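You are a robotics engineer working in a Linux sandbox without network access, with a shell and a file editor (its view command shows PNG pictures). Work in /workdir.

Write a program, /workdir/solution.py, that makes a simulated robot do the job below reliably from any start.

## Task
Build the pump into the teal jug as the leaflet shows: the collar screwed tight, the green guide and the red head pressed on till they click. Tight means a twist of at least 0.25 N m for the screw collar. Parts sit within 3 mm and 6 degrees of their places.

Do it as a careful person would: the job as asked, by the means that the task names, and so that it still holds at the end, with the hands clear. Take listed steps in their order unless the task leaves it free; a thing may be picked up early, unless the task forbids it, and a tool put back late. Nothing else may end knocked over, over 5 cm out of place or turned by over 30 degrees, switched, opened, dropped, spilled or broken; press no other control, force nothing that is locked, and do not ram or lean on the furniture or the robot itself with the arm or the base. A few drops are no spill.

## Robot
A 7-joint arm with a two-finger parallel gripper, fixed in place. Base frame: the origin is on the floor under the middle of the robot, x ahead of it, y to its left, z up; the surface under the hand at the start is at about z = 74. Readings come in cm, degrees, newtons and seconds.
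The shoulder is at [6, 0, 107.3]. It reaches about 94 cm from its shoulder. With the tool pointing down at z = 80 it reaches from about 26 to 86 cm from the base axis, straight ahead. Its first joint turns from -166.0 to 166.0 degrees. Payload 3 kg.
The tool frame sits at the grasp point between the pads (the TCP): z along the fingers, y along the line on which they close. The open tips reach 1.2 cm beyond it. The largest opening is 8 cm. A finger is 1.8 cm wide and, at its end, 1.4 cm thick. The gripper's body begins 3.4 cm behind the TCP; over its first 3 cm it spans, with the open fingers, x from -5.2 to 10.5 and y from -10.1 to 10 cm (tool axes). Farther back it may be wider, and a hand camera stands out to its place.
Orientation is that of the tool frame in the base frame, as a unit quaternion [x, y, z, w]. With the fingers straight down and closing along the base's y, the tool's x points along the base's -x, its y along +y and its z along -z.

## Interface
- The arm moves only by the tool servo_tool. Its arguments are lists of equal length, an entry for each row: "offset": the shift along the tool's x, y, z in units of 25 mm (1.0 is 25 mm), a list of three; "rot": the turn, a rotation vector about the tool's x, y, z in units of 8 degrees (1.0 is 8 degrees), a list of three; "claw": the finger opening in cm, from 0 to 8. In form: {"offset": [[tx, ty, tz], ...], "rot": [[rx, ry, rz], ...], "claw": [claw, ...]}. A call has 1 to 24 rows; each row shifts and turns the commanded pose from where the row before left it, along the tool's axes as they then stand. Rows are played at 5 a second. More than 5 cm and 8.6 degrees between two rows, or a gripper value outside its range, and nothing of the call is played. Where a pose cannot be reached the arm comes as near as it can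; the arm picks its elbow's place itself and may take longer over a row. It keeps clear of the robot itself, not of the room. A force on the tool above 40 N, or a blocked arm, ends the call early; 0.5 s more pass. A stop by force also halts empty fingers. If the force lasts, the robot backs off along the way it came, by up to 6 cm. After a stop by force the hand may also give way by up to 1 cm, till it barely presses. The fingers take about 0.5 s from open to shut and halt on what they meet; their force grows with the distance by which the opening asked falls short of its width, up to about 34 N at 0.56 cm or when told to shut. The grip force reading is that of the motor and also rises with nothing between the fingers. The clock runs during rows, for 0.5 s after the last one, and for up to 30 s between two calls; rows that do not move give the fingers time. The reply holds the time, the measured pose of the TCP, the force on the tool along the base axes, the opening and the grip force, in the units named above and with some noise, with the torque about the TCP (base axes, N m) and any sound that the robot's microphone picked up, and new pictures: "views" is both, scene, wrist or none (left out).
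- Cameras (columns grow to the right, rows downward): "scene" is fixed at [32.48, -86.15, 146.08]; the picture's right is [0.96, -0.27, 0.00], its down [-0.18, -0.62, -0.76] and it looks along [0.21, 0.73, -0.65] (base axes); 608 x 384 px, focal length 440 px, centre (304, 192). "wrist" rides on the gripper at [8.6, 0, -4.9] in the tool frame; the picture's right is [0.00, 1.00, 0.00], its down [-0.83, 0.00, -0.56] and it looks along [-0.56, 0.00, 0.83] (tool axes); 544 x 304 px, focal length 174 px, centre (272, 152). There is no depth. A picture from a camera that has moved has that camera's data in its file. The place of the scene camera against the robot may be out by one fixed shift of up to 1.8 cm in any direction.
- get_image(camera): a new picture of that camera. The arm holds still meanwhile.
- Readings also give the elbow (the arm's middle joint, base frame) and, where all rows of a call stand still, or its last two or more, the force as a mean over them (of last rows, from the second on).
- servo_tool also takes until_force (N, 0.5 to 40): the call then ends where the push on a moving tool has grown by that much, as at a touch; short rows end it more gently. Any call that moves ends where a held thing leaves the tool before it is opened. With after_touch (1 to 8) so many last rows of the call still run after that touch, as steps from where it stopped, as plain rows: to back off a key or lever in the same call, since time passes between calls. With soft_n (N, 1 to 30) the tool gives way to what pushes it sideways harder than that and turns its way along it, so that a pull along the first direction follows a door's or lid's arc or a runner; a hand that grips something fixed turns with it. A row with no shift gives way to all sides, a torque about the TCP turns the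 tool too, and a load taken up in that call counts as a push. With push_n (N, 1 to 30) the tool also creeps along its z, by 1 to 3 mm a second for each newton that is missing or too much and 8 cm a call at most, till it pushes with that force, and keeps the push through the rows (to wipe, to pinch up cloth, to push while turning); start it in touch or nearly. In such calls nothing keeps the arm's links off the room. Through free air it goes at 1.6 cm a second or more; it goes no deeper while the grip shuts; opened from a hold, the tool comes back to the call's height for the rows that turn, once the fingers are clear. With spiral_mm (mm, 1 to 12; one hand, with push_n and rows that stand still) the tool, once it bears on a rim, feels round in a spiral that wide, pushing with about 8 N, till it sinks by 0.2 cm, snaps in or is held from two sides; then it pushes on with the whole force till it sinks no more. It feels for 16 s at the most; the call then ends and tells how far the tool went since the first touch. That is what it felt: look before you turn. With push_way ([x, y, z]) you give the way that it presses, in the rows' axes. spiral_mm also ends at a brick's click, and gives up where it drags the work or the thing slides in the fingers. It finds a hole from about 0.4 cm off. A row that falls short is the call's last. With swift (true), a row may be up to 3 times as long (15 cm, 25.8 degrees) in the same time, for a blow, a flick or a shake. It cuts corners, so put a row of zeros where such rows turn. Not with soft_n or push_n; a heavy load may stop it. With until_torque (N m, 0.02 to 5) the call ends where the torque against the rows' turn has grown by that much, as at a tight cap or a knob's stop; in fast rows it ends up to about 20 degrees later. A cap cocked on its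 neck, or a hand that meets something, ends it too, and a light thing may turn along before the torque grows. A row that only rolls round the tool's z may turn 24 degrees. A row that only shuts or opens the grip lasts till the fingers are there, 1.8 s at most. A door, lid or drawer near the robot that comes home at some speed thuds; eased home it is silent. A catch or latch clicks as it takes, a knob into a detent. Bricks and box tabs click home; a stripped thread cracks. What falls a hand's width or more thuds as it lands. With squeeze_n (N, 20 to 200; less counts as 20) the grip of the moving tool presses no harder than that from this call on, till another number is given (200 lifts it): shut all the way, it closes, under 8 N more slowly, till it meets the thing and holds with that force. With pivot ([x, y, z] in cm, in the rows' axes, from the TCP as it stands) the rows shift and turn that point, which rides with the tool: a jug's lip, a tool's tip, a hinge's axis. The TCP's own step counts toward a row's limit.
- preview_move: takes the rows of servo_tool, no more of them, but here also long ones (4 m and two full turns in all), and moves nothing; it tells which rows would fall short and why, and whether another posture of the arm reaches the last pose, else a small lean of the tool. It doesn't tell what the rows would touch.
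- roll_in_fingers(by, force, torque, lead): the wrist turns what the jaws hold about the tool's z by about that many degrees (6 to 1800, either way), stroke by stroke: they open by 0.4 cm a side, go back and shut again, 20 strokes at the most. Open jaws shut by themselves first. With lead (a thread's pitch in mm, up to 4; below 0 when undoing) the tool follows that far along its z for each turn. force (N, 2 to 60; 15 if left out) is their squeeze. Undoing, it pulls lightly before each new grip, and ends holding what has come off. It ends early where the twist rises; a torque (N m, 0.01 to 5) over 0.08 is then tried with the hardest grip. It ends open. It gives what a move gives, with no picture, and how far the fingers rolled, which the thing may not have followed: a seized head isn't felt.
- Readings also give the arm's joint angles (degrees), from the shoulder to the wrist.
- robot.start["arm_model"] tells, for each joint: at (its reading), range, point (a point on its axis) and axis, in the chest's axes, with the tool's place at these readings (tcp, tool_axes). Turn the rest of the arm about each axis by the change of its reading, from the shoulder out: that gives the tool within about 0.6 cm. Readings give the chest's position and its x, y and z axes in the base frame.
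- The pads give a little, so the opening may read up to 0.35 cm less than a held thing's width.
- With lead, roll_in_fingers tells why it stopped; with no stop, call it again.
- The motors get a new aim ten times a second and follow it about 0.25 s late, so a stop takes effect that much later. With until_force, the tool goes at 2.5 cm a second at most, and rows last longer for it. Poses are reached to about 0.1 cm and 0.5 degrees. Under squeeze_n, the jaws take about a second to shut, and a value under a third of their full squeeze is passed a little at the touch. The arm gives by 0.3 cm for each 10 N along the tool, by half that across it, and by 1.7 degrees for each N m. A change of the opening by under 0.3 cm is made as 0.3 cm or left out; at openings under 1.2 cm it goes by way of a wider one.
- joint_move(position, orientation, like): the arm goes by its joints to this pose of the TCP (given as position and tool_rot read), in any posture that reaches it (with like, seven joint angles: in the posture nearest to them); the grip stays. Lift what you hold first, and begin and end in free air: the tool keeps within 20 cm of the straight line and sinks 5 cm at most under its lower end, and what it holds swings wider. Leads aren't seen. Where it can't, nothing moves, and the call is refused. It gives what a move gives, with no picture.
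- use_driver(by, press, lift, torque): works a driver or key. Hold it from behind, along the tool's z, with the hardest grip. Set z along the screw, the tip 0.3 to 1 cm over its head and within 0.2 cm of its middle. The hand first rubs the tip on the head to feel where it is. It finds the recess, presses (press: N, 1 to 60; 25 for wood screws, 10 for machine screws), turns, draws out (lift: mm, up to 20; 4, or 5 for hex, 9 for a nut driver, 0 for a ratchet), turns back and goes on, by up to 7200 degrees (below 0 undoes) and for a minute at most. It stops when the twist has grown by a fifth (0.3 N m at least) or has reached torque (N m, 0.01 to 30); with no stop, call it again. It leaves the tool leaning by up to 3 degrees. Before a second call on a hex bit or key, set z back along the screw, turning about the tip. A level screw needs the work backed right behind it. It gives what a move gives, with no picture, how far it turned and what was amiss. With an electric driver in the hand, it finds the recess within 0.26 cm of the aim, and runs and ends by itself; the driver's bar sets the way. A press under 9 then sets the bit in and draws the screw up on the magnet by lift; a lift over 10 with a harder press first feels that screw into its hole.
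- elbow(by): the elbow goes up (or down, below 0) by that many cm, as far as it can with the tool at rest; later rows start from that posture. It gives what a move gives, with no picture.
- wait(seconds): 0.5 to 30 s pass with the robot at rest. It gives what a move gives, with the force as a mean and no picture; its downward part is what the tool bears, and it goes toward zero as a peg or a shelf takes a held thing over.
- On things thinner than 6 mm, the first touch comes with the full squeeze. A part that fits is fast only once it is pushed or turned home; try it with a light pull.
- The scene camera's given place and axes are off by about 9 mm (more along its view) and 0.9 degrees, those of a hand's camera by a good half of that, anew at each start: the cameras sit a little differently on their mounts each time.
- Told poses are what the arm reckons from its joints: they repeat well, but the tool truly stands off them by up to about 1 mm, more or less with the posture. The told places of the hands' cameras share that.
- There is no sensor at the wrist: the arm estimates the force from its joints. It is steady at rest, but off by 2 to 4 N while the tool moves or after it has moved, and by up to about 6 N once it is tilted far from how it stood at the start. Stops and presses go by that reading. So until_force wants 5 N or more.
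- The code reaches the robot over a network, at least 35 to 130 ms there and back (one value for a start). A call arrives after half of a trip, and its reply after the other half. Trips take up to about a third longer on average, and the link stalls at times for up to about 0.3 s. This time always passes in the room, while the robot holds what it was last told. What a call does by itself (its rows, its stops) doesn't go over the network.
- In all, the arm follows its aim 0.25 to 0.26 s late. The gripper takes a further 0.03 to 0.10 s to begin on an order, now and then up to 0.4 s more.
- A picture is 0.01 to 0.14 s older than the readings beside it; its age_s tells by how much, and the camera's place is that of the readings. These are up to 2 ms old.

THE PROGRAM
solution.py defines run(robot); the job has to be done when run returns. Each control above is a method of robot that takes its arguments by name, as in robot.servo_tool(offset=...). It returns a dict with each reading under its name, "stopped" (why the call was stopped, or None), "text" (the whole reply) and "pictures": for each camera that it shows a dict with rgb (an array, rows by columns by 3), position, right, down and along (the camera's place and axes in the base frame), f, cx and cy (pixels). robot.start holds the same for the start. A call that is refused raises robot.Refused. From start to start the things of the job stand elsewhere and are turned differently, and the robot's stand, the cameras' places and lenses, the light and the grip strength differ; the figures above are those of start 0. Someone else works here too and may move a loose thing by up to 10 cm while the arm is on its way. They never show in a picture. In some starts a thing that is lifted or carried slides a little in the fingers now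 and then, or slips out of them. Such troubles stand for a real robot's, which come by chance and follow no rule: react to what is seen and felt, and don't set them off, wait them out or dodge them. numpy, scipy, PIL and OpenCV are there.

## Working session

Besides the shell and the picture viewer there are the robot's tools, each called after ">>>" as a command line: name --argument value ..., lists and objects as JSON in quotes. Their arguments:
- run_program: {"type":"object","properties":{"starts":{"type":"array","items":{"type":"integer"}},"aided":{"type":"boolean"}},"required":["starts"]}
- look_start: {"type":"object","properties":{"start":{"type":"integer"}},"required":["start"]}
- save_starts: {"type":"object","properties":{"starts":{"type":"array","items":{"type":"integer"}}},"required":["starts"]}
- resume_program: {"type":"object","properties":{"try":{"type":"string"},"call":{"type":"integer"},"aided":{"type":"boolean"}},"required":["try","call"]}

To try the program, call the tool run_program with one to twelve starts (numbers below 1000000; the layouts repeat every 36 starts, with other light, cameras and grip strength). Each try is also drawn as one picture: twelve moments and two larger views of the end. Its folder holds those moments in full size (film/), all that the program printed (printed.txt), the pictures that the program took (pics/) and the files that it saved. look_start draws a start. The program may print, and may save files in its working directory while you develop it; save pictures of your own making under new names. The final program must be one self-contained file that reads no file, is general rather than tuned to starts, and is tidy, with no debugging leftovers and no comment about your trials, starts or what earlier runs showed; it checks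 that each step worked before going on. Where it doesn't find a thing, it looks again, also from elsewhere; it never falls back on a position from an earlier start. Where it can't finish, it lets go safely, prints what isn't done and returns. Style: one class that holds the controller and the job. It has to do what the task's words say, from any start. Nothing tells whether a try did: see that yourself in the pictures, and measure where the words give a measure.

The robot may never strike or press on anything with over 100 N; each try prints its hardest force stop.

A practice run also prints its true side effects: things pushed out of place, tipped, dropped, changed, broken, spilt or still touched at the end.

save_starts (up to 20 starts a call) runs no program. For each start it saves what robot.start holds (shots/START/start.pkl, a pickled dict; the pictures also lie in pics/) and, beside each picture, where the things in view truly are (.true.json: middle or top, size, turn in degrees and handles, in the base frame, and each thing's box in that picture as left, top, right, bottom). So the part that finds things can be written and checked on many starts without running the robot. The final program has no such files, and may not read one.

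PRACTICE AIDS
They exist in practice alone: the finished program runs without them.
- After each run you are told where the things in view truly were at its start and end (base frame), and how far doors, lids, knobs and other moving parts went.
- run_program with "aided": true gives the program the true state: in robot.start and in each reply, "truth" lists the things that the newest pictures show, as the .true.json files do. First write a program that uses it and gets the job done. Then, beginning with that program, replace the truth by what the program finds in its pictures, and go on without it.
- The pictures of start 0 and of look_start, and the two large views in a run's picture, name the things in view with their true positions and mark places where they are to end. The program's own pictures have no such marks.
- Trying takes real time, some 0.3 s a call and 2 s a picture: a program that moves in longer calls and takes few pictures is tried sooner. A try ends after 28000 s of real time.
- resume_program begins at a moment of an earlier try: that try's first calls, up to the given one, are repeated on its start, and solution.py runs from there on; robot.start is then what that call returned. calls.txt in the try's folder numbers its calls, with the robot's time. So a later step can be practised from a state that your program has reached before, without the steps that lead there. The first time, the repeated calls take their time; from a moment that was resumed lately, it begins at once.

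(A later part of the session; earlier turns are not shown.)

```bash
cd /workdir; cat src/c_arm.py
```

```text
# -------------------------------------------------------------------- controller and job

def strain(joints):
    """How awkward some postures of the arm are."""
    return 3 * ramp(np.abs(joints[:, 2]), 15, 45) + 2 * ramp(joints[:, 3], 142, 156) + 2 * ramp(joints[:, 5], 15, -15)


class Stuck(Exception):
    """The job can't be carried on."""


class Mishap(Exception):
    """A step went wrong in a way that another try may mend."""


class PumpBuilder:
    """Finds the parts with the cameras, and builds them into the jug one by one."""

    def __init__(self, robot):
        self.robot = robot
        self.model = {key: np.array(value, float) for key, value in robot.start["arm_model"].items()}
        self.chest = np.array(robot.start["chest position"])
        self.shoulder = self.chest + self.model["point"][0]
        self.clicked = False  # whether a snap was heard since the last part was taken up
        self.read(robot.start)
        self.aim = self.pose
        self.claw = 8.0
        self.mount = np.zeros(6)  # shift and turn of the wrist camera against its told place
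        self.greys = {}
        self.bench = self.leaflet = None
        self.parts = {}  # poses of the parts that lie about or sit in the jug
        self.seated = ["neck"]
        self.held = self.grip = None  # the part in the hand, and its pose in the tool frame
        self.held_width = 0.0
        self.pump_pictures = []  # the latest close-ups of the top of the pump
        self.bore = None  # the shades that were last seen down the barrel
        self.false_leads = []  # names and spots at which a closer look showed no such part

    # ---------------------------------------------------------------- arm model

    def chain(self, joints):
        """Tool positions, tool axes, joint points and joint axes for rows of joint angles."""
        m = self.model
        axes, shift = np.tile(EYE, (len(joints), 1, 1)), np.tile(self.chest, (len(joints), 1))
        points, directions = [], []
        for i in range(7):
            points.append(axes @ m["point"][i] + shift)
            directions.append(axes @ m["axis"][i])
            axes = axes @ turn(unit(m["axis"][i]), joints[:, i] - m["at"][i])
            shift = points[-1] - axes @ m["point"][i]
        return axes @ m["tcp"] + shift, axes @ m["tool_axes"].T, np.stack(points, 1), np.stack(directions, 1)

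    def solve(self, positions, axes, seeds=None):
        """Elbow-up joint angles for tool poses, and by how much they miss them: zero where they reach them."""
        low, high = self.model["range"].T + [[6], [-6]]
        low[2:5], high[2:5] = (-50, 33, -100), (50, 156, 100)
        if seeds is None:
            bearing = heading_of(positions - self.shoulder)
            lean = np.degrees(np.arcsin((axes[:, :, 2] * turn(UP, bearing)[:, :, 0]).sum(1).clip(-1, 1)))
            seeds = np.tile([0.0, 35, 0, 95, 0, 50, 0], (len(positions), 1))
            seeds[:, 0], seeds[:, 5] = bearing, 50 - lean
            seeds[:, 6] = wrap(bearing + 135 - heading_of(axes[:, :, 1])) - 45
        joints = np.clip(seeds, low, high)
        for step in range(30):
            at, now, points, directions = self.chain(joints)
            error = np.hstack([(positions - at) / 30, np.radians(turn_between(now, axes))])
            jacobian = np.concatenate([np.cross(directions, at[:, None] - points) / 30, directions], 2)
            free = ((joints > low) & (joints < high)) | (step % 5 == 0)
            jacobian *= free[..., None]
            ease = -np.radians(joints) * [0, 0, 0.3, 0, 0.1, 0, 0] * free * (step < 22)
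            error -= np.einsum("nj,njk->nk", ease, jacobian)
            normal = np.swapaxes(jacobian, 1, 2) @ jacobian + 1e-3 * np.eye(6)
            change = ease + (jacobian @ np.linalg.solve(normal, error[..., None]))[..., 0]
            change *= np.minimum(1, 0.4 / (np.abs(change).max(1, keepdims=True) + 1e-9))
            joints = np.clip(joints + np.degrees(change), low, high)
        at, now = self.chain(joints)[:2]
        missed = np.linalg.norm(at - positions, axis=1) + np.linalg.norm(turn_between(now, axes), axis=1) / 4
        return joints, np.maximum(missed - 0.08, 0)

    # ---------------------------------------------------------------- free space

    def fixture_distance(self, points):
        """Distance of points from the jug's body, the holders, the leaflet and the wall."""
        p = local(self.bench, points)
        boxes = [box_distance(p - [(x0 + x1) / 2, (y0 + y1) / 2, 0], [(x1 - x0) / 2, (y1 - y0) / 2, top])
                 for x0, x1, y0, y1, top in PLATES + CRADLE + STAND]
        jug = box_distance(p, np.array([JUG_HALF, JUG_HALF, JUG_SHOULDER]) - JUG_CORNER) - JUG_CORNER
        bore = SECTIONS["neck"][:, 0].max() - np.hypot(p[..., 0], p[..., 1])
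        x, y, z = np.moveaxis(local(self.leaflet, points), -1, 0)
        depth, half, top = LEAFLET
        leaflet = np.max([(z * depth - x * top) / np.hypot(depth, top), z - top, np.abs(y) - half], 0)
        return np.min(boxes + [np.maximum(jug, bore), leaflet, WALL_X - p[..., 0]], 0)

    def distance(self, points, skip=None):
        """Distance of points from the fixtures and from the parts."""
        nearest = self.fixture_distance(points)
        for name, pose in self.parts.items():
            if name != skip:
                nearest = np.minimum(nearest, part_distance(name, local(pose, points)))
        return nearest

    def ground(self, points):
        """The spots of the table or of a holder's plate that lie under points."""
        p = local(self.bench, points)
        p[..., 2] = np.max([top * (x0 < p[..., 0]) * (p[..., 0] < x1) * (y0 < p[..., 1]) * (p[..., 1] < y1)
                            for x0, x1, y0, y1, top in PLATES], 0)
        return place(self.bench, p)

    def clearance(self, balls, positions, axes, skip=None):
        """Least gap between balls that ride on the tool and all but the table, for each pose."""
        return (self.distance(carried(balls, positions, axes), skip) - balls[..., 3]).min(1)

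    def height(self, balls, positions, axes):
        """Least height over the table of balls that ride on the tool, for each pose."""
        return (carried(balls, positions, axes)[..., 2] - balls[..., 3]).min(1) - self.bench[0][2]

    def arm_clearance(self, joints):
        """Least gap between the forearm or wrist and the table or the things on it."""
        points, directions = self.chain(joints)[2:]
        centres = points[:, 5, None] + FOREARM[:, :2] @ directions[:, 4:6]
        return (np.minimum(self.distance(centres), centres[..., 2] - TABLE_Z) - FOREARM[:, 2]).min(1)

    def tool_balls(self):
        """The hand as it is now, with what it holds."""
        return np.vstack([HAND, finger_balls(self.opening)] + ([part_balls(self.held, self.grip)] if self.held else []))

    def reachable(self, positions, axes, costs):
        """Yields index and joint angles of the poses that the arm takes without touching anything, cheapest first."""
        order = np.argsort(costs)[:np.isfinite(costs).sum()]
        for start in range(0, len(order), 120):
            batch = order[start:start + 120]
            joints, missed = self.solve(positions[batch], axes[batch])
            good = np.flatnonzero((missed == 0) & (self.arm_clearance(joints) > 0.8))
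            for i in good[np.argsort((costs[batch] + strain(joints))[good])]:
                yield batch[i], joints[i]

    def accessible(self, pose, joints):
        """Whether the hand can come down to a pose from the height at which it travels."""
        return bool(self.above(pose, joints, pose[0][2] + HOVER) and self.above(pose, joints, TRAVEL_Z))

    # ---------------------------------------------------------------- motion

    def read(self, reply):
        self.reply = reply
        self.pose = (np.array(reply["position"], float), Rotation.from_quat(reply["tool_rot"]).as_matrix())
        self.joints = np.array(reply["joint angles"], float)
        self.opening = reply["opening"]
        self.clicked |= "snap" in str(reply.get("heard"))

    def heading(self):
        """The way in which the camera's side of the hand faces."""
        return heading_of(self.pose[1][:, 1]) - 90

    def play(self, offsets, turns, **options):
        """Plays rows given in cm and degrees along the tool's axes; tells whether they ran to their end."""
        for first in range(0, len(offsets), 24):
            rows = slice(first, first + 24)
            self.read(self.robot.servo_tool(offset=(offsets[rows] / 2.5).tolist(), rot=(turns[rows] / 8).tolist(),
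                                            claw=[self.claw] * len(offsets[rows]), views="none", **options))
            if self.reply["stopped"]:
                break
        self.aim = self.pose
        return not self.reply["stopped"]

    def stay(self, rows, **options):
        """Rows that stand still."""
        return self.play(np.zeros((rows, 3)), np.zeros((rows, 3)), **options)

    def check_load(self):
        """Raises a mishap if the held part has left the fingers."""
        if self.held and (self.reply["stopped"] or self.opening < self.held_width - 0.3):
            self.stay(5)
            self.held_width = self.opening
            if self.opening < 0.4:
                name, (position, axes) = self.held, compose(self.pose, self.grip)
                self.held = None
                self.parts[name] = resting_pose(name, axes, self.ground(position))
                if np.linalg.norm((position - self.bench[0])[:2]) < 3:
                    self.seated.append(name)
                raise Mishap(f"the {name} slipped out of the fingers")

    def move(self, position=None, axes=None, claw=None, step=3.5, rest=0, **options):
        """Straight move of the tool in rows of `step`; tells whether it ran to its end."""
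        position = self.aim[0] if position is None else position
        axes = self.aim[1] if axes is None else axes
        self.claw = self.claw if claw is None else float(min(claw, 8))
        shift, spin = position - self.aim[0], turn_between(self.aim[1], axes)
        count = int(max(1, np.ceil(np.linalg.norm(shift) / step), np.ceil(np.linalg.norm(spin) / 8)))
        frames = turn(spin, np.arange(count) / count) @ self.aim[1]
        offsets, turns = (np.pad(change / count @ frames, ((0, rest), (0, 0))) for change in (shift, spin))
        arrived = self.play(offsets, turns, **options)
        if arrived:
            self.aim = (position, axes)
        self.check_load()
        return arrived

    def settle(self, pose):
        """Takes up what is left between the tool and a pose nearby in free air."""
        for _ in range(3):
            if np.linalg.norm(self.pose[0] - pose[0]) < 0.05 and np.linalg.norm(turn_between(self.pose[1], pose[1])) < 0.5:
                break
            self.aim = self.pose
            self.move(*pose, rest=1)
        self.aim = pose

    def push(self, force, rows=10, **options):
        """Presses straight down with a force and eases off again; gives the tool's pose under the load."""
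        self.stay(rows, push_n=force, push_way=(-self.pose[1][2]).tolist(), **options)
        loaded = self.pose
        self.move(loaded[0] + UP * max(0.0, self.reply["wrist_force"][2] - 3) / STIFFNESS, rest=1)
        self.aim = self.pose
        return loaded

    def swing(self, goal, splits=4):
        """Joint move to the given angles; where the arm refuses it, the way is split up and at last gone in rows."""
        position, axes = (value[0] for value in self.chain(goal[None])[:2])
        try:
            self.read(self.robot.joint_move(position=position.tolist(), like=goal.tolist(),
                                            orientation=Rotation.from_matrix(axes).as_quat().tolist()))
            self.aim, arrived = self.pose, not self.reply["stopped"]
            self.check_load()
        except self.robot.Refused:
            if splits and np.abs(goal - self.joints).max() > 20:
                self.swing((self.joints + goal) / 2, splits - 1)
                return self.swing(goal, splits - 1)
            arrived = self.move(position, axes)
        if not arrived:
            raise Mishap("the arm was stopped on its way")

    def gaps(self, joints):
        """Least gap of the arm, the hand and its load from everything, for rows of joint angles."""
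        positions, axes = self.chain(joints)[:2]
        balls = self.tool_balls()
        return np.min([self.clearance(balls, positions, axes), self.height(balls, positions, axes),
                       self.arm_clearance(joints) + 0.5], 0)

    def above(self, pose, joints, z):
        """Position and posture at height z to which the tool can rise from a pose in a straight line, or None."""
        if z <= pose[0][2]:
            return pose[0], joints
        inward = unit((self.shoulder - pose[0]) * [1, 1, 0])
        for shift in (0, 1, 2, 4, 7, 12, 18, -3, -7):
            line = np.linspace(pose[0], np.append(pose[0][:2], z) + shift * inward, 9)
            postures, missed = self.solve(line, np.tile(pose[1], (9, 1, 1)), np.tile(joints, (9, 1)))
            if not missed[1:].any():
                gaps = self.gaps(postures)
                if gaps.min() > min(gaps[0], 0.4) - 0.2:
                    return line[-1], postures[-1]
        return None

    def travel(self, pose, joints):
        """Brings the tool to a pose: straight up, over everything by the joints, and straight down."""
        for z in (0, 84, 90, 95, TRAVEL_Z, 105, 110, 116):
            leave, reach = self.above(self.pose, self.joints, z), self.above(pose, joints, z)
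            if leave and reach:
                count = int(np.abs(reach[1] - leave[1]).max() / 3) + 6
                if self.gaps(np.linspace(leave[1], reach[1], count)).min() > 1.8:
                    break
        else:
            raise Mishap("there is no free way for the arm")
        if z > self.pose[0][2] and not self.move(leave[0]):
            raise Mishap("the hand met something on its way up")
        self.swing(reach[1])
        if z > pose[0][2] and not self.move(*pose, step=2.5):
            raise Mishap("the hand met something on its way down")
```

```bash
cd /workdir; cat src/d_see.py
```

```text
    # ---------------------------------------------------------------- pictures

    def picture(self, data, camera="wrist"):
        """A picture with its maps, the camera's place and the tool's pose."""
        rgb = np.asarray(data["rgb"], np.float32)
        axes = Rotation.from_matrix(np.stack([data["right"], data["down"], data["along"]], 1)).as_matrix()
        position = place(self.pose, CAMERA_IN_TOOL) if camera == "wrist" else np.array(data["position"], float)
        picture = SimpleNamespace(rgb=rgb, maps=evidence_maps(rgb, self.greys.setdefault(camera, table_grey(rgb))),
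                                  told=(position, axes), tool=self.pose, opening=self.opening,
                                  f=data["f"], centre=np.array([data["cx"], data["cy"]]) - 0.5)
        self.remount([picture], self.mount if camera == "wrist" else np.zeros(6))
        picture.clear = uncovered(picture, finger_clouds(picture) if camera == "wrist" else [])
        return picture

    def remount(self, pictures, mount):
        for picture in pictures:
            picture.camera = compose(picture.told, (mount[:3], turn(mount[3:], 1)))

    def snap(self, camera="wrist"):
        return self.picture(self.robot.get_image(camera=camera)["pictures"][camera], camera)

    def view(self, target, distance, heading, slant, apart=0.0):
        """Looks at a point from about that distance and slant, `apart` from a heading; gives one picture or none.

        A look straight down is taken from whatever heading allows it.
        """
        slants = np.arange(-24, 66, 8) + slant % 8
        options = grid(heading + np.arange(-165, 181, 15), slants, distance + np.array([0, 4, 9]))
        axes = tool_axes(options[:, 0], options[:, 1] - 26)
        rays = axes @ unit(np.array([-0.44, 0, 0.9]))
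        positions = target - rays * options[:, 2:] - axes @ CAMERA_IN_TOOL
        balls = self.tool_balls()
        gaps = np.minimum(self.clearance(balls, positions, axes), self.height(balls, positions, axes))
        sight = target - rays[:, None] * np.arange(1.5, distance, 1.0)[:, None]
        free = (gaps > 2.2) & (self.fixture_distance(sight).min(1) > 0.3)
        costs = (np.abs(np.abs(options[:, 0] - heading) - apart) / 24 * (slant != 0)
                 + np.abs(options[:, 1] - slant) / (12 if slant else 2) + (options[:, 2] - distance) / 3
                 + np.abs(wrap(options[:, 0] - heading_of(target - self.shoulder) - 45)) / 200)
        for i, joints in self.reachable(positions, axes, np.where(free, costs, np.inf)):
            if self.accessible((positions[i], axes[i]), joints):
                try:
                    self.travel((positions[i], axes[i]), joints)
                except Mishap:
                    break
                self.move(rest=1)
                return [self.snap()]
        return []

    # ---------------------------------------------------------------- finding the fixtures

    def support(self, pictures, marks, poses, softness):
        """How well the pictures show a fixture at each of some poses.

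        `marks` lists the name of a map, points in the fixture's frame, and the weight of that map at them.
        """
        total = 0
        for picture in pictures:
            for name, points, weight in marks:
                key = (name, softness)
                if key not in picture.maps:
                    picture.maps[key] = (blur(picture.maps[name], softness) - 0.5) * picture.clear
                pixels = project(picture, poses[0][:, None] + points @ np.swapaxes(poses[1], 1, 2))
                total = total + weight * sample(picture.maps[key], pixels).mean(1)
        return total / len(pictures)

    def locate(self, pictures, marks, guesses, calibrate=False):
        """Pose of a fixture, improved from the best of some guesses (x, y, heading), and its support."""
        def poses(rows):
            return np.column_stack([rows[:, :2], np.full(len(rows), TABLE_Z)]), turn(UP, rows[:, 2])

        def misfit(values, softness):
            if calibrate:
                self.mount[:3] = values[3:]
                self.remount(pictures, self.mount)
            return -self.support(pictures, marks, poses(values[None]), softness)[0]

        values = guesses[self.support(pictures, marks, poses(guesses), 3).argmax()]
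        values = np.append(values, self.mount[:3] if calibrate else [])
        for softness in (3, 1.5):
            steps = np.diag([0.3, 0.3, 1, 0.1, 0.1, 0.1][:len(values)]) * softness
            values = minimize(misfit, values, (softness,), "Nelder-Mead", options={
                "initial_simplex": np.vstack([values, values + steps]), "xatol": 0.02, "fatol": 1e-3}).x
        return on_table(*values[:3]), -misfit(values, 1.5)

    def locate_bench(self, pictures):
        """Finds the jug and its holders anywhere in the first picture; gives the support for them."""
        picture = pictures[0]
        _, _, sizes, centres = cv2.connectedComponentsWithStats(np.uint8(picture.maps["jug"] * picture.clear > 0.5))
        pixels = centres[1 + np.argsort(-sizes[1:, cv2.CC_STAT_AREA])[:4]]
        rays = np.column_stack([(pixels - picture.centre) / picture.f, np.ones(len(pixels))]) @ picture.camera[1].T
        spots = picture.camera[0] + rays * (TABLE_Z + 7.5 - picture.camera[0][2]) / rays[:, 2:]
        if len(spots) == 0:
            return 0
        nearby = grid([-1.5, 0, 1.5], [-1.5, 0, 1.5], np.arange(-180, 180, 4))
        guesses = np.vstack([nearby + spot * [1, 1, 0] for spot in spots])
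        self.bench, support = self.locate(pictures, BENCH_MARKS, guesses)
        return support

    def locate_leaflet(self, pictures):
        guesses = grid(np.arange(6, 28, 1.0), np.arange(-16, 17, 2.0), np.arange(-24, 25, 4.0))
        guesses[:, :2] = place(self.bench, guesses * [1, 1, 0])[:, :2]
        guesses[:, 2] += heading_of(self.bench[1][:, 0])
        guesses[0] = *self.leaflet[0][:2], heading_of(self.leaflet[1][:, 0])
        self.leaflet, support = self.locate(pictures, LEAFLET_MARKS, guesses)
        return support

    # ---------------------------------------------------------------- finding the parts

    def open_ground(self, picture, name):
        """Mask of the pixels in which a loose part could not be mistaken for something else that is known."""
        screws = [(x - 0.3, x + 0.3, y - 0.3, y + 0.3, 0.6) for x, y in SCREWS]
        boxes = STAND + [(-JUG_HALF, JUG_HALF, -JUG_HALF, JUG_HALF, JUG_SHOULDER - 1)]
        boxes += screws if name in ("ball", "spring") else CRADLE
        clouds = [place(self.bench, box_points(*box)) for box in boxes]
        clouds.append(place(self.leaflet, grid(np.linspace(0, 1, 9), np.linspace(-1, 1, 9))[:, [0, 1, 0]] * LEAFLET))
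        clouds.append(place(self.bench, grid([TABLE_EDGE_X - 60, TABLE_EDGE_X - 9, TABLE_EDGE_X], np.arange(-90, 91, 5), [0])))
        clouds += [place(pose, part_points(other)) for other, pose in self.parts.items()
                   if other in self.seated or (other != name and name not in HUES)]
        return uncovered(picture, clouds) * picture.clear

    def likeness(self, name, views, pose, shifts):
        """How well a part's silhouette fits the evidence in some views, for each shift of a pose."""
        agreement, seen = 0, 0
        for picture, layers in views:
            points, _, outward, silhouette = outline(name, local(pose, picture.camera[0]))
            pairs = points[silhouette] + np.multiply.outer([-0.22, 0.3], outward[silhouette])
            inside, outside = sample(layers, project(picture, place(pose, pairs)[:, None] + shifts[:, None]))
            weight = np.minimum(inside[..., 1], outside[..., 1])
            agreement = agreement + ((inside[..., 0] - outside[..., 0]) * weight).mean(1)
            seen = seen + weight.mean(1)
        return agreement / (seen + 0.25)

    def match(self, name, views, spot):
        """The resting pose near a spot that fits colours and edges best, and a mark for it."""
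        def shifted(axes, spot, reach, step):
            pose = resting_pose(name, axes, self.ground(spot))
            shifts = grid(*[np.arange(-reach, reach + step / 2, step)] * 2, [0])
            scores = self.likeness(name, views, pose, shifts)
            return scores.max(), axes, spot + shifts[scores.argmax()]

        def score(entry):
            return entry[0]

        found, reach = [], max(1.3, middle_of(name)[2] * 0.7)
        for rank, (tilt, spin) in enumerate(RESTS[name]):
            turnable = tilt % 180 > 0 or name == "head"
            count = (48 if name in ("head", "barrel", "piston") else 24) if turnable else 1
            tries = [shifted(turn(UP, heading) @ turn(EYE[1], tilt) @ turn(UP, spin), spot, reach, 0.3)
                     for heading in np.arange(count) * 360 / count]
            best = int(np.argmax([entry[0] for entry in tries]))
            for _, axes, near in [tries[best], tries[best - count // 2]] if turnable else tries:
                likeness, axes, near = max((shifted(turn(UP, change) @ axes, near, 0.4, 0.1)
                                            for change in ((-8, -4, 0, 4, 8) if turnable else [0])), key=score)
                if likeness > max(0.12, 0.7 * max(map(score, found), default=0) - 0.4):
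                    pose, share = self.refine(name, resting_pose(name, axes, self.ground(near)), [p for p, _ in views])
                    found.append((0.5 * likeness + share + 0.08 * (rank == 0), pose, likeness, share))
        return max(found, key=score, default=(0, None, 0, 0))

    def refine(self, name, pose, pictures):
        """Pose of a resting part by the edges in some pictures, and the share of its outline that lies on edges."""
        return self.track(name, [pose], pictures, resting_freedom(pose))

    def find(self, name, pictures, around=None):
        """Looks for a loose part in some pictures, all over the table or around a point; notes its pose if found."""
        xs, ys = np.arange(TABLE_EDGE_X + 1, WALL_X - 2, 0.5), np.arange(-52, 58, 0.5)
        spots = self.ground(place(self.bench, grid(xs, ys, [0])))
        wanted = self.fixture_distance(spots + UP) > 0.3
        if around is not None:
            wanted &= np.linalg.norm((spots - around)[:, :2], axis=1) < 13
        for lead, spot in self.false_leads:
            wanted &= (lead != name) | (np.linalg.norm((spots - spot)[:, :2], axis=1) > 1.5)
        views, sums = [], 0
        for picture in pictures:
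            mask = self.open_ground(picture, name)
            views.append((picture, np.dstack([picture.maps[name], mask])))
            nearness = np.minimum(1, 28 / np.linalg.norm(spots - picture.camera[0], axis=1, keepdims=True)) ** 2
            sums = sums + nearness * sample(np.dstack([picture.maps[name] * mask, mask]), project(picture, spots + 0.7 * UP))
        votes = blur((sums[:, 0] / (sums[:, 1] + 0.3) * wanted).reshape(len(xs), len(ys)), 1 if name == "ball" else 1.8)
        peaks = np.flatnonzero((votes == maximum_filter(votes, 11)) & (votes > max(0.06, 0.5 * votes.max())))
        best = (0, None, 0, 0)
        for spot in spots[peaks[np.argsort(-votes.ravel()[peaks])[:3]]]:
            around = spot + part_points("seal")
            worth = [sample(layers[..., 1], project(picture, around)).mean() / np.linalg.norm(spot - picture.camera[0])
                     for picture, layers in views]
            chosen = [views[i] for i in np.argsort(worth)[::-1][:3] if worth[i] > 0]
            best = max(best, self.match(name, chosen, spot), key=lambda entry: entry[0])
        self.last_find = best
        found = best[2] > 0.27 and best[2] + best[3] > 0.7
        if found:
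            self.parts[name] = best[1]
        return found

    def track(self, name, starts, pictures, freedom, basis=EYE):
        """The best fit of a part from several starting poses, the first being the likeliest, and its share."""
        fits = [self.fit({name: pose}, pictures, {name: freedom}, basis) for pose in starts]
        best = np.argmax([shares[name] + 0.05 * (index == 0) for index, (_, shares) in enumerate(fits)])
        return fits[best][0][name], fits[best][1][name]

    def edge_terms(self, name, pose, picture, reach):
        """Gaps in pixels between a part's outline and the edges in a picture, and how they change.

        The changes are by a shift and turn of the part (six columns) and of the camera (six more).
        """
        points, tangents = outline(name, local(pose, picture.camera[0]))[:2]
        points, tangents = place(pose, points), tangents @ pose[1].T
        pixels = project(picture, points)
        sight = points + np.arange(0.3, 14, 0.35)[:, None, None] * unit(picture.camera[0] - points)
        keep = sample(picture.clear, pixels) > 0.99
        if keep.any():
            keep[keep] = self.distance(sight[:, keep], skip=name).min(0) > 0
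        if keep.sum() < 4:
            return np.empty(0), np.empty((0, 12)), 0
        points, pixels = points[keep], pixels[keep]
        normals = unit(project(picture, points + 0.01 * tangents[keep]) - pixels)[:, ::-1] * [1, -1]
        gaps, strengths = nearest_edges(picture.rgb, pixels, normals, reach)
        q = local(picture.camera, points)
        slope = np.column_stack([normals, -(normals * q[:, :2]).sum(1) / q[:, 2]]) * picture.f / q[:, 2:]
        in_room = slope @ picture.camera[1].T
        changes = np.hstack([in_room, np.radians(np.cross(points - place(pose, middle_of(name)), in_room)),
                             -slope, -np.radians(np.cross(q, slope))])
        clear = strengths > 7
        return gaps[clear], changes[clear], len(gaps)

    def fit(self, poses, pictures, freedom, basis=EYE, calibrate=False, reaches=(4, 3, 2, 2, 1.5)):
        """Improves the poses of parts, and if asked the camera's mount, by the edges in some pictures.

        `freedom` gives for each part the shifts and turns that are to be expected along the axes `basis`.
        Gives the poses and the share of each outline that lies on an edge.
        """
        poses, frame = dict(poses), np.kron(np.eye(2), basis)
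        spread = np.concatenate([freedom[name] for name in poses] + [MOUNT_SPREAD if calibrate else [1e-6] * 6])
        total, shares = np.zeros(len(spread)), {}
        for reach in reaches:
            gaps, rows = [], []
            for i, name in enumerate(poses):
                gap, changes, counts = zip(*[self.edge_terms(name, poses[name], p, reach) for p in pictures])
                gap, changes = np.concatenate(gap), np.vstack(changes)
                shares[name] = np.sum(np.abs(gap) < 0.8) / (sum(counts) + 5)
                row = np.zeros((len(gap), len(spread)))
                row[:, 6 * i:6 * i + 6], row[:, -6:] = changes[:, :6] @ frame, changes[:, 6:]
                gaps.append(gap)
                rows.append(row)
            gaps, rows, step = np.concatenate(gaps), np.vstack(rows), 0 * total
            for width in (reach, reach / 2, reach / 3, reach / 4, reach / 4):
                weighted = rows.T / (1 + ((gaps - rows @ step) / width) ** 2)
                step = np.linalg.solve(weighted @ rows + np.diag(spread ** -2), weighted @ gaps - total / spread ** 2)
            total += step
            for name, change in zip(poses, step.reshape(-1, 6) @ frame.T):
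                axes = turn(change[3:], 1) @ poses[name][1]
                poses[name] = (place(poses[name], middle_of(name)) + change[:3] - axes @ middle_of(name), axes)
            if calibrate:
                self.mount += step[-6:]
                self.remount(pictures, self.mount)
        return poses, shares
```

```bash
cd /workdir; cat src/e_plan.py
```

```text
    # ---------------------------------------------------------------- planning

    def hand_gaps(self, opening, positions, axes, skip=None):
        """For each tool pose, the room that fingers and hand have to spare; below zero they come too near."""
        fingers = finger_balls(opening + 0 * positions[:, 0])
        over_table = self.height(fingers, positions, axes) - 0.08
        gaps = np.minimum(over_table * np.where(over_table > 0, 10, 2), self.height(HAND, positions, axes) - 0.3)
        for balls, margin in ((fingers, 0.1), (np.broadcast_to(HAND, (len(axes),) + HAND.shape), 0.35)):
            rows = gaps > -1.5
            if rows.any():
                room = self.clearance(balls[rows], positions[rows], axes[rows], skip) - margin
                gaps[rows] = np.minimum(gaps[rows], room)
        return gaps

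    def own_gaps(self, name, opening, positions, axes):
        """For each tool pose, the gap between a loose part and the fingers or the hand that are to take it."""
        return np.min([(part_distance(name, local(self.parts[name], carried(balls, positions, axes))) - balls[..., 3]).min(1)
                       for balls in (finger_balls(opening), HAND + [0, 0, 0, 0.2])], 0)

    def is_lying(self, name):
        return name != "ball" and abs(self.parts[name][1][2, 2]) < 0.9

    def direct_grasp(self, name):
        """The best level grasp with which a loose part can go straight into the pump, if there is one."""
        step, pose = STEPS[name], self.parts[name]
        headings = heading_of(pose[1][:, 2]) + np.array([0, 180]) if self.is_lying(name) else np.arange(-180, 180, 10)
        useless = set()
        for slack, shifts in ((1.3, [0]), (0.8, [0, -0.4, 0.4])):
            heading, pitch, choice, low, ahead = grid(headings, np.arange(-45, 35, 5), range(len(step.stations)),
                                                      [0.3, 0.55, 0.75], shifts).T
            axes, stations = tool_axes(heading, pitch), np.take(step.stations, choice.astype(int))
            pad = 0.3 * UP - low[:, None] * axes[:, 2] + ahead[:, None] * np.cross(axes[:, 2], EYE[1])
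            contacts = place(pose, np.outer(stations, UP))
            positions = contacts - np.einsum("nij,nj->ni", axes, pad)
            fits = (np.abs(pad[:, 0]) < 0.6) & (pad[:, 2] < 0.9)
            fits[fits] = self.own_gaps(name, step.width + 0.3, positions[fits], axes[fits]) > 0
            gaps = np.full(len(axes), -1.0)
            gaps[fits] = self.hand_gaps(step.width + slack, positions[fits], axes[fits], name)
            axis = pose[1][:, 2] @ axes
            lean = np.degrees(np.arctan2(-axis[:, 0], -axis[:, 2]))
            eyes = positions + HOVER * UP + axes @ CAMERA_IN_TOOL
            sight = contacts + (eyes - contacts) * np.linspace(0.1, 0.9, 9)[:, None, None]
            costs = (np.abs(lean - step.lean) / 12 + choice + low + 3 * np.abs(ahead) + 4 * ramp(gaps, 1.2, 0)
                     + 3 * (self.fixture_distance(sight).min(0) < 0.3)
                     + np.abs(wrap(heading - heading_of(pose[0] - self.shoulder) - 30)) / 150)
            if name == "head":
                costs += 3 * np.abs(axes[:, :, 1] @ pose[1][:, 0])
            for i, joints in self.reachable(positions, axes, np.where(gaps > 0, costs, np.inf)):
                tool, kind = (positions[i], axes[i]), (round(lean[i]), choice[i], low[i], heading[i] * (name == "head"))
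                grip = gripped(name, relative(tool, pose), stations[i])
                if kind in useless or not self.seating(name, grip):
                    useless.add(kind)
                elif self.accessible(tool, joints):
                    return Grasp(tool, joints, step.width + slack, step.width, stations[i], gaps[i])
        return None

    def judge_grasps(self, name, rows, laying_costs):
        """Tool poses, postures, openings, room to spare and costs for rows of the values that `any_grasp` varies."""
        side, skew, pitch, roll, station, pad_x, pad_z, aside, slack = rows.T
        pose, width = self.parts[name], width_at(name, station)
        heading = heading_of(pose[1][:, 2]) + 180 * np.round(side) if self.is_lying(name) else 360 * side
        level, axes = tool_axes(heading, pitch), tool_axes(heading + skew, pitch, roll)
        contacts, pad = place(pose, np.outer(station, UP)), np.column_stack([pad_x, aside, pad_z])
        positions = contacts - np.einsum("nij,nj->ni", axes, pad)
        opening = np.minimum(width + slack + 2 * np.abs(aside), 8)
        shut = self.own_gaps(name, width + 0.3, contacts - np.einsum("nij,nj->ni", level, pad * [1, 0, 1]), level)
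        room = np.min([self.hand_gaps(opening, positions, axes, name), 5 * shut,
                       self.clearance(finger_balls(width), positions, axes, name)]
                      + [2 * self.own_gaps(name, opening, positions + rise * UP, axes) - 0.3 for rise in (0, 0.6)], 0)
        joints, near = np.zeros((len(rows), 7)), room >= min(np.median(room), -0.3)
        joints[near], missed = self.solve(positions[near], axes[near])
        room[near] = np.minimum(room[near], self.arm_clearance(joints[near]) - 0.7) - 2 * missed - 0.5 * (missed > 0)
        axis = pose[1][:, 2] @ level
        costs = (np.abs(roll) / 25 + np.abs(skew) / 15 + np.abs(aside) / 1.5 + np.abs(pad_x) + 3 * ramp(pad_z, 0.6, 1)
                 + np.abs(station - STEPS[name].stations[0]) / 8 + strain(joints) / 3
                 + np.interp(np.arctan2(-axis[:, 0], -axis[:, 2]), *laying_costs)
                 - 10 * np.minimum(room, 0.4) - 20 * np.minimum(room, 0) + 100 * ~near)
        return positions, axes, joints, opening, room, costs

    def any_grasp(self, name):
        """A grasp that gets a part out of a tight spot, leaning or drawing it between the jaws if need be."""
        stations = STEPS[name].stations * 2 if name == "ball" else (0.3, 2 * middle_of(name)[2] - 0.3)
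        low, high = np.transpose([(0, 1), np.multiply((-25, 25), self.is_lying(name)), (-60, 40), (-35, 35),
                                  stations, (-0.55, 0.55), (-0.3, 0.9), (-3, 3), (0.5, 2)])
        leans = np.arange(-180, 181, 6.0)
        grips = [(0.6 * UP - STEPS[name].stations[0] * axes[2], axes.T) for axes in tool_axes(0, leans)]
        laying_costs = (np.radians(leans), [self.laying(name, grip)[0] * (name != "ball") for grip in grips])
        random = np.random.default_rng(len(self.false_leads))
        rows = random.uniform(low, high, (3000, len(low)))
        rows[::2, [1, 7]] *= 0.1
        costs = self.judge_grasps(name, rows, laying_costs)[-1]
        for count, spread in zip(np.geomspace(200, 8, 24).astype(int), np.geomspace(0.2, 0.01, 24)):
            parents, brood = rows[np.argsort(costs)[:count], None], max(4, 400 // count)
            changes = random.normal(0, spread, (count, brood, len(low))) * (high - low)
            changes *= random.random(changes.shape) < 0.6
            broods = np.clip(parents + changes * (np.arange(brood) > 0)[:, None], low, high)
            costs = self.judge_grasps(name, np.vstack(broods), laying_costs)[-1].reshape(count, brood)
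            rows, costs = broods[np.arange(count), costs.argmin(1)], costs.min(1)
        positions, axes, joints, openings, room, costs = self.judge_grasps(name, rows, laying_costs)
        self.last_any = (rows[costs.argmin()], room[costs.argmin()])
        for i in np.argsort(costs):
            tool, station = (positions[i], axes[i]), rows[i, 4]
            if room[i] > -0.15 and self.accessible(tool, joints[i]):
                return Grasp(tool, joints[i], openings[i], width_at(name, station), station, room[i])
        return None

    def spout_heading(self):
        return heading_of(self.parts["neck"][1][:, 0]) + SPOUT_HEADING

    def release_height(self, name, grip):
        """How far down into the pump the hand can take a part."""
        fingers = finger_balls(STEPS[name].width)
        return max(STEPS[name].seat, STEPS[name].rim + 0.12 - (local(grip, fingers[:, :3])[:, 2] - fingers[:, 3]).min())

    def seating(self, name, grip):
        """The axes that a part so gripped is to have over the jug, and the arm's posture there; None if it can't."""
        step, release = STEPS[name], self.release_height(name, grip)
        if release > step.engaged:
            return None
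        upright = turn(UP, np.array([self.spout_heading()]) if name == "head" else np.arange(0, 360, 10))
        axes = upright @ grip[1].T
        positions = self.parts["neck"][0] + release * UP - axes @ grip[0]
        gaps = self.hand_gaps(open_width(name), positions, axes)
        costs = np.linalg.norm(turn_between(self.pose[1], axes), axis=1) / 100 + 3 * ramp(gaps, 1.0, 0)
        costs += np.abs(wrap(heading_of(axes[:, :, 1]) - heading_of(positions - self.shoulder) - 135)) / 80
        for i, joints in self.reachable(positions, axes, np.where(gaps > 0, costs, np.inf)):
            line = positions[i] + np.outer(step.mouth + np.array([1.5, 6]) - release, UP)
            joints, missed = self.solve(line, axes[[i, i]], np.array([joints, joints]))
            if not missed.any():
                return upright[i], joints[0]
        return None

    def laying(self, name, grip):
        """The best way to put down a part so gripped: its cost, the hand's pitch and the height to let go from."""
        pitches = np.arange(-70, 50, 2.0)
        axes = tool_axes(0, pitches)
        lowest = (place(grip, part_points(name)) @ axes[:, 2].T).min(0)
        positions = self.bench[0] - np.outer(lowest, UP)
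        drops = np.max([0.4 - self.height(HAND, positions, axes), 0 * pitches + 0.05,
                        0.1 - self.height(finger_balls(STEPS[name].width), positions, axes)], 0)
        misses = np.abs(tilt_of(axes @ grip[1])[:, None] - [tilt for tilt, _ in RESTS[name]])
        costs = (misses / 4 + 30 * (misses > 14) + 10 * np.arange(len(RESTS[name]))).min(1) + 2.5 * drops
        best = np.where(drops < 2.5, costs, np.inf).argmin()
        return costs[best], pitches[best], drops[best]

    def laying_pose(self, name, grip):
        """Tool pose and posture that put a part down on a free spot nearby, where it is easy to grip."""
        _, pitch, drop = self.laying(name, grip)
        spots = place(self.bench, grid(np.arange(-26, 10, 3), np.arange(-36, 42, 3), [0]))
        room = np.min([self.distance(spots + UP, name), self.distance(spots + 9 * UP, name) - 2], 0)
        costs = np.linalg.norm(spots - self.pose[0], axis=1) / 12 + 10 * ramp(room, 12, 4)
        costs += 10 * ramp(np.abs(np.linalg.norm((spots - self.shoulder)[:, :2], axis=1) - 54), 6, 16) ** 2
        spot, heading = grid(np.argsort(costs)[:12], np.arange(-180, 180, 15)).T
        spot, axes = spot.astype(int), tool_axes(heading, pitch)
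        offset = resting_pose(name, tool_axes(0, pitch) @ grip[1], drop * UP)[0] - tool_axes(0, pitch) @ grip[0]
        positions = spots[spot] + turn(UP, heading) @ offset
        gaps = self.hand_gaps(open_width(name), positions, axes, name)
        costs = costs[spot] + 4 * ramp(gaps, 0.2, 0)
        costs += np.abs(wrap(heading - heading_of(positions - self.shoulder) - 45)) / 60
        for i, joints in self.reachable(positions, axes, np.where(gaps > -0.1, costs, np.inf)):
            if self.accessible((positions[i], axes[i]), joints):
                return (positions[i], axes[i]), joints
        raise Stuck(f"there is no room to put the {name} down")
```

```bash
cd /workdir; sed -n 1,250p src/f_job.py
```

```text
    # ---------------------------------------------------------------- looking round

    def tour(self, spots):
        """Pictures of spots of the bench from above."""
        ahead = heading_of(self.bench[1][:, 0])
        return [picture for x, y, heading in spots
                for picture in self.view(place(self.bench, [x, y, 0]), 25, ahead + heading, 5)]

    def close_ups(self, target, distance, slant):
        """Two pictures of a point from headings a quarter turn apart."""
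        return [picture for apart in (0, 90)
                for picture in self.view(target, distance, self.heading(), slant, apart)]

    def find_bench(self):
        """Finds the jug, its holders and the leaflet: first with the scene camera, then from above."""
        for side in (0, 1, -1):
            if side:
                self.move(np.array([36, 25 * side, 116.0]))
            scene = self.snap("scene")
            if self.locate_bench([scene]) < 0.2:
                continue
            from_afar = self.bench
            self.leaflet = compose(self.bench, (np.array([8.0, 0, 0]), EYE))
            overview = self.view(place(self.bench, [-5, 8, 12]), 24, heading_of(self.bench[1][:, 0]), 20)
            if overview and self.locate_bench(overview) > 0.4:
                scene.camera = compose(self.bench, relative(from_afar, scene.camera))
                self.locate_leaflet([scene] + overview)
                return overview
        raise Stuck("the jug is nowhere to be seen")

    def survey(self):
        """Finds the fixtures and the loose parts, and how the wrist camera sits on its mount."""
        pictures = self.find_bench() + self.tour(NEAR_SPOTS)
        guess = np.append(self.bench[0][:2], heading_of(self.bench[1][:, 0]))
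        self.bench = self.locate(pictures, BENCH_MARKS, guess[None], calibrate=True)[0]
        self.locate_leaflet(pictures)
        self.parts["neck"] = self.bench
        self.calibrate(pictures)
        neck = self.bench[0] + NECK_TOP * UP
        self.pump_pictures = self.view(neck, 13, guess[2] + 180, 5) + self.close_ups(neck, 13, 50)
        self.calibrate(pictures + self.pump_pictures)
        for spots in ([], FAR_SPOTS):
            missing = [name for name in RESTS if name not in self.parts]
            pictures += self.tour(spots if missing else [])
            for name in missing:
                self.find(name, pictures)
        self.calibrate(pictures + self.pump_pictures)

    def calibrate(self, pictures):
        """Fits the camera's mount together with the neck and the parts that have clear edges."""
        self.remount(pictures, self.mount)
        poses = {name: pose for name, pose in self.parts.items() if name not in ("ball", "spring")}
        freedom = {name: resting_freedom(pose) for name, pose in poses.items()}
        freedom["neck"] = [0.2, 0.2, 0.03, 0.001, 0.001, 0.001]
        self.parts.update(self.fit(poses, pictures, freedom, calibrate=True, reaches=(4, 3, 3, 2, 2, 1.5))[0])
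        self.bench = self.parts["neck"]

    def spot_of(self, name):
        return place(self.parts[name], middle_of(name))

    def has_moved(self, name, pictures):
        """Whether some pictures show the place of a loose part without it."""
        pictures = [p for p in pictures if self.edge_terms(name, self.parts[name], p, 2)[2] > 15]
        if not pictures:
            return False
        pose, share = self.refine(name, self.parts[name], pictures)
        likeness = self.likeness(name, [(p, np.dstack([p.maps[name], p.clear])) for p in pictures], pose, 0 * EYE[:1])
        return share + likeness[0] < 0.55 or np.linalg.norm(place(pose, middle_of(name)) - self.spot_of(name)) > 0.5

    def examine(self, name):
        """Measures a loose part from close by, after a search if it isn't where it was; gives the pictures."""
        overview = []
        for spots in ([], NEAR_SPOTS, FAR_SPOTS):
            overview += self.tour(spots)
            for _ in range(3):
                if name not in self.parts and not (overview and self.find(name, overview)):
                    break
                spot = self.spot_of(name)
                pictures = self.close_ups(spot, 17, 20)
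                if not (pictures and self.find(name, pictures, spot)):
                    self.false_leads.append((name, spot))
                    del self.parts[name]
                elif np.linalg.norm(self.spot_of(name) - spot) < 3:
                    for other in set(self.parts) - {name, *self.seated}:
                        if np.linalg.norm(self.spot_of(other) - spot) < 20 and self.has_moved(other, pictures):
                            self.find(other, pictures, self.spot_of(other))
                    return pictures
        self.false_leads = []
        raise Mishap(f"the {name} is nowhere to be seen")

    # ---------------------------------------------------------------- handling

    def measure_grip(self, slides, freedom):
        """Measures how the held part sits in the fingers, down which it may have slid; gives the picture."""
        picture, pose = self.snap(), compose(self.pose, self.grip)
        starts = [(pose[0] - slide * UP, pose[1]) for slide in slides]
        pose, share = self.track(self.held, starts, [picture], freedom, turn(UP, self.heading()))
        if share > 0.3:
            self.grip = relative(self.pose, pose)
        return picture

    def pick(self, name, planner):
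        """Takes up a loose part with the grasp that a planner gives; False if it gives none."""
        for _ in range(4):
            pictures = self.examine(name)
            grasp, spot = planner(name), self.spot_of(name)
            if not grasp:
                return False
            self.move(claw=grasp.opening)
            hover, joints = self.above(grasp.pose, grasp.joints, grasp.pose[0][2] + HOVER) or (None, None)
            if hover is None:
                raise Mishap(f"there is no way down to the {name}")
            self.travel((hover, grasp.pose[1]), joints)
            self.move(hover, grasp.pose[1], rest=1)
            pictures.append(self.snap())
            if self.has_moved(name, pictures[-1:]):
                continue
            self.parts[name] = self.refine(name, self.parts[name], pictures)[0]
            position = grasp.pose[0] + (self.spot_of(name) - spot) * [1, 1, 0]
            self.move(position, step=0.5, rest=1, until_force=10)
            if np.linalg.norm(self.pose[0] - position) < 0.3:
                self.move(claw=0, squeeze_n=STEPS[name].squeeze, rest=4)
                if -0.4 < self.opening - grasp.width < 0.2:
                    self.held, self.held_width, self.clicked = name, self.opening, False
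                    self.grip = gripped(name, relative(self.pose, self.parts.pop(name)), grasp.station)
                    self.measure_grip([0], [0.15, 0.05, 0.02, 0.2, 0.2, 3])
                    self.move(hover, step=1.5)
                    return True
            self.move(claw=grasp.opening, rest=2)
            self.move(hover, step=1.5)
        raise Mishap(f"the fingers don't get hold of the {name}")

    def let_go(self):
        """Takes the load off the hand, opens it and lifts it clear."""
        self.move(self.pose[0])
        name, self.held = self.held, None
        self.parts[name] = compose(self.pose, self.grip)
        self.move(claw=open_width(name), rest=3)
        self.move(self.aim[0] + HOVER * UP, step=1.5)

    def set_down(self):
        """Puts the held part on a free spot of the table."""
        name = self.held
        pose, joints = self.laying_pose(name, self.grip)
        self.travel((pose[0] + 2 * UP, pose[1]), joints)
        self.move(*pose, step=0.3, until_force=8)
        self.let_go()
        self.parts[name] = resting_pose(name, self.parts[name][1], self.ground(self.spot_of(name)))

    def shift(self, name):
        """Moves a loose part to a free spot; tells whether it could be taken up."""
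        taken = self.pick(name, self.any_grasp)
        if taken:
            self.set_down()
        return taken

    def clear_the_way(self):
        """Moves the parts that would be hard to get at later, when the pump has grown."""
        if self.held:
            self.set_down()
        for index, name in enumerate(STEPS):
            now = self.parts
            self.parts = {**now, **{done: (self.on_axis("neck", STEPS[done].seat), EYE) for done in list(STEPS)[:index]}}
            later = name in now and (self.direct_grasp(name) or self.any_grasp(name))
            self.parts, room = now, later.room if later else -1
            if name in now and room < 0.25 and (grasp := self.any_grasp(name)) and grasp.room > room:
                self.shift(name)

    def fetch(self, name):
        """Takes up a part so that it can go into the pump; if need be, it or a neighbour is first put elsewhere."""
        for _ in range(6):
            if self.pick(name, self.direct_grasp):
                return
            if self.pick(name, self.any_grasp):
                if name == "ball" and self.seating(name, self.grip):
                    return
                self.set_down()
                continue
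            gaps = {other: np.linalg.norm(self.spot_of(other) - self.spot_of(name))
                    for other in set(self.parts) - {name, *self.seated}}
            if not any(self.shift(other) for other in sorted(gaps, key=gaps.get) if gaps[other] < 12):
                break
        raise Stuck(f"there is no way to grip the {name}")

    # ---------------------------------------------------------------- building

    def on_axis(self, base, height):
        """The point at a height over the table that lies under or over the top of a part of the pump."""
        return np.append(place(self.parts[base], 2 * middle_of(base))[:2], self.bench[0][2] + height)

    def holding(self, upright, spot):
        """The tool's pose that gives the held part those axes, with its lower end at a spot."""
        axes = upright @ self.grip[1].T
        return spot - axes @ self.grip[0], axes

    def load_height(self):
        return compose(self.pose, self.grip)[0][2] - self.bench[0][2]

    def insert(self, name):
        """Carries the held part over the pump, lowers it in and lets go."""
        step, seating = STEPS[name], self.seating(name, self.grip)
        if not seating:
            raise Mishap(f"the {name} can't go in as it is held")
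        upright, joints = seating
        self.travel(self.holding(upright, self.on_axis(step.base, step.mouth + 1.5)), joints)
        for _ in range(3):
            self.move(*self.holding(upright, self.on_axis(step.base, step.mouth + 1.5)), rest=1)
            picture = self.measure_grip([0, 0.3, 0.6, 1.0], [0.05, 0.05, 0.2, 0.2, 1.5, 1.5])
            picture.clear *= uncovered(picture, [place(compose(self.pose, self.grip), part_points(name))])
            self.follow(step.base, self.pump_pictures + [picture], [0.1, 0.1, 0.02, 0.3, 0.3, 0.01])
            release = self.release_height(name, self.grip)
            if release > step.engaged:
                break
            self.settle(self.holding(upright, self.on_axis(step.base, step.mouth + 0.8)))
            for base, height in ((step.base, step.mouth - 1.2), ("barrel" if name == "guide" else step.base, release)):
                if not self.move(*self.holding(upright, self.on_axis(base, max(height, release))), step=0.25, rest=1,
                                 until_force=step.push):
                    break
            if self.load_height() > step.engaged + 0.1 and name not in ("barrel", "ball"):
                self.move(self.pose[0] + 0.1 * UP)
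                self.push(max(step.push, 10), spiral_mm=3)
            if self.load_height() < step.engaged + 0.1:
                self.let_go()
                self.seated.append(name)
                return
            self.move(self.aim[0] + (step.mouth + 1.5 - self.load_height()) * UP, step=1)
        raise Mishap(f"the {name} doesn't go in")

    def press_home(self, name):
        """Presses a part down with the fingertips, and harder if it doesn't give way or click."""
        step = STEPS[name]
        self.parts[name] = (self.on_axis("neck", step.seat), self.parts[name][1])
        home = self.on_axis("barrel" if name in ("piston", "guide") else step.base, step.seat + 1.2) + 2 * middle_of(name)
        axes = tool_axes(np.arange(0, 360, 15), np.zeros(24))
        positions = np.tile(home + HOVER * UP, (24, 1))
        self.move(claw=step.tips)
        for i, joints in self.reachable(positions, axes, np.linalg.norm(turn_between(self.pose[1], axes), axis=1)):
            self.travel((positions[i], axes[i]), joints)
            self.move(home - 0.3 * UP, step=0.3, until_force=8)
            loaded = self.push(30)[0]
            if loaded[2] > home[2] + 0.3 or (name in SNAP_FITS and not self.clicked):
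                self.move(loaded - 0.2 * UP, step=0.3, rest=4)
            self.move(positions[i], step=1.5)
            return
        raise Mishap(f"the fingers can't get on top of the {name}")

    def stroke_range(self):
        """The widest run of headings, clockwise, over which the leaning hand can turn the collar."""
        headings = np.arange(360, -361, -5.0)
```

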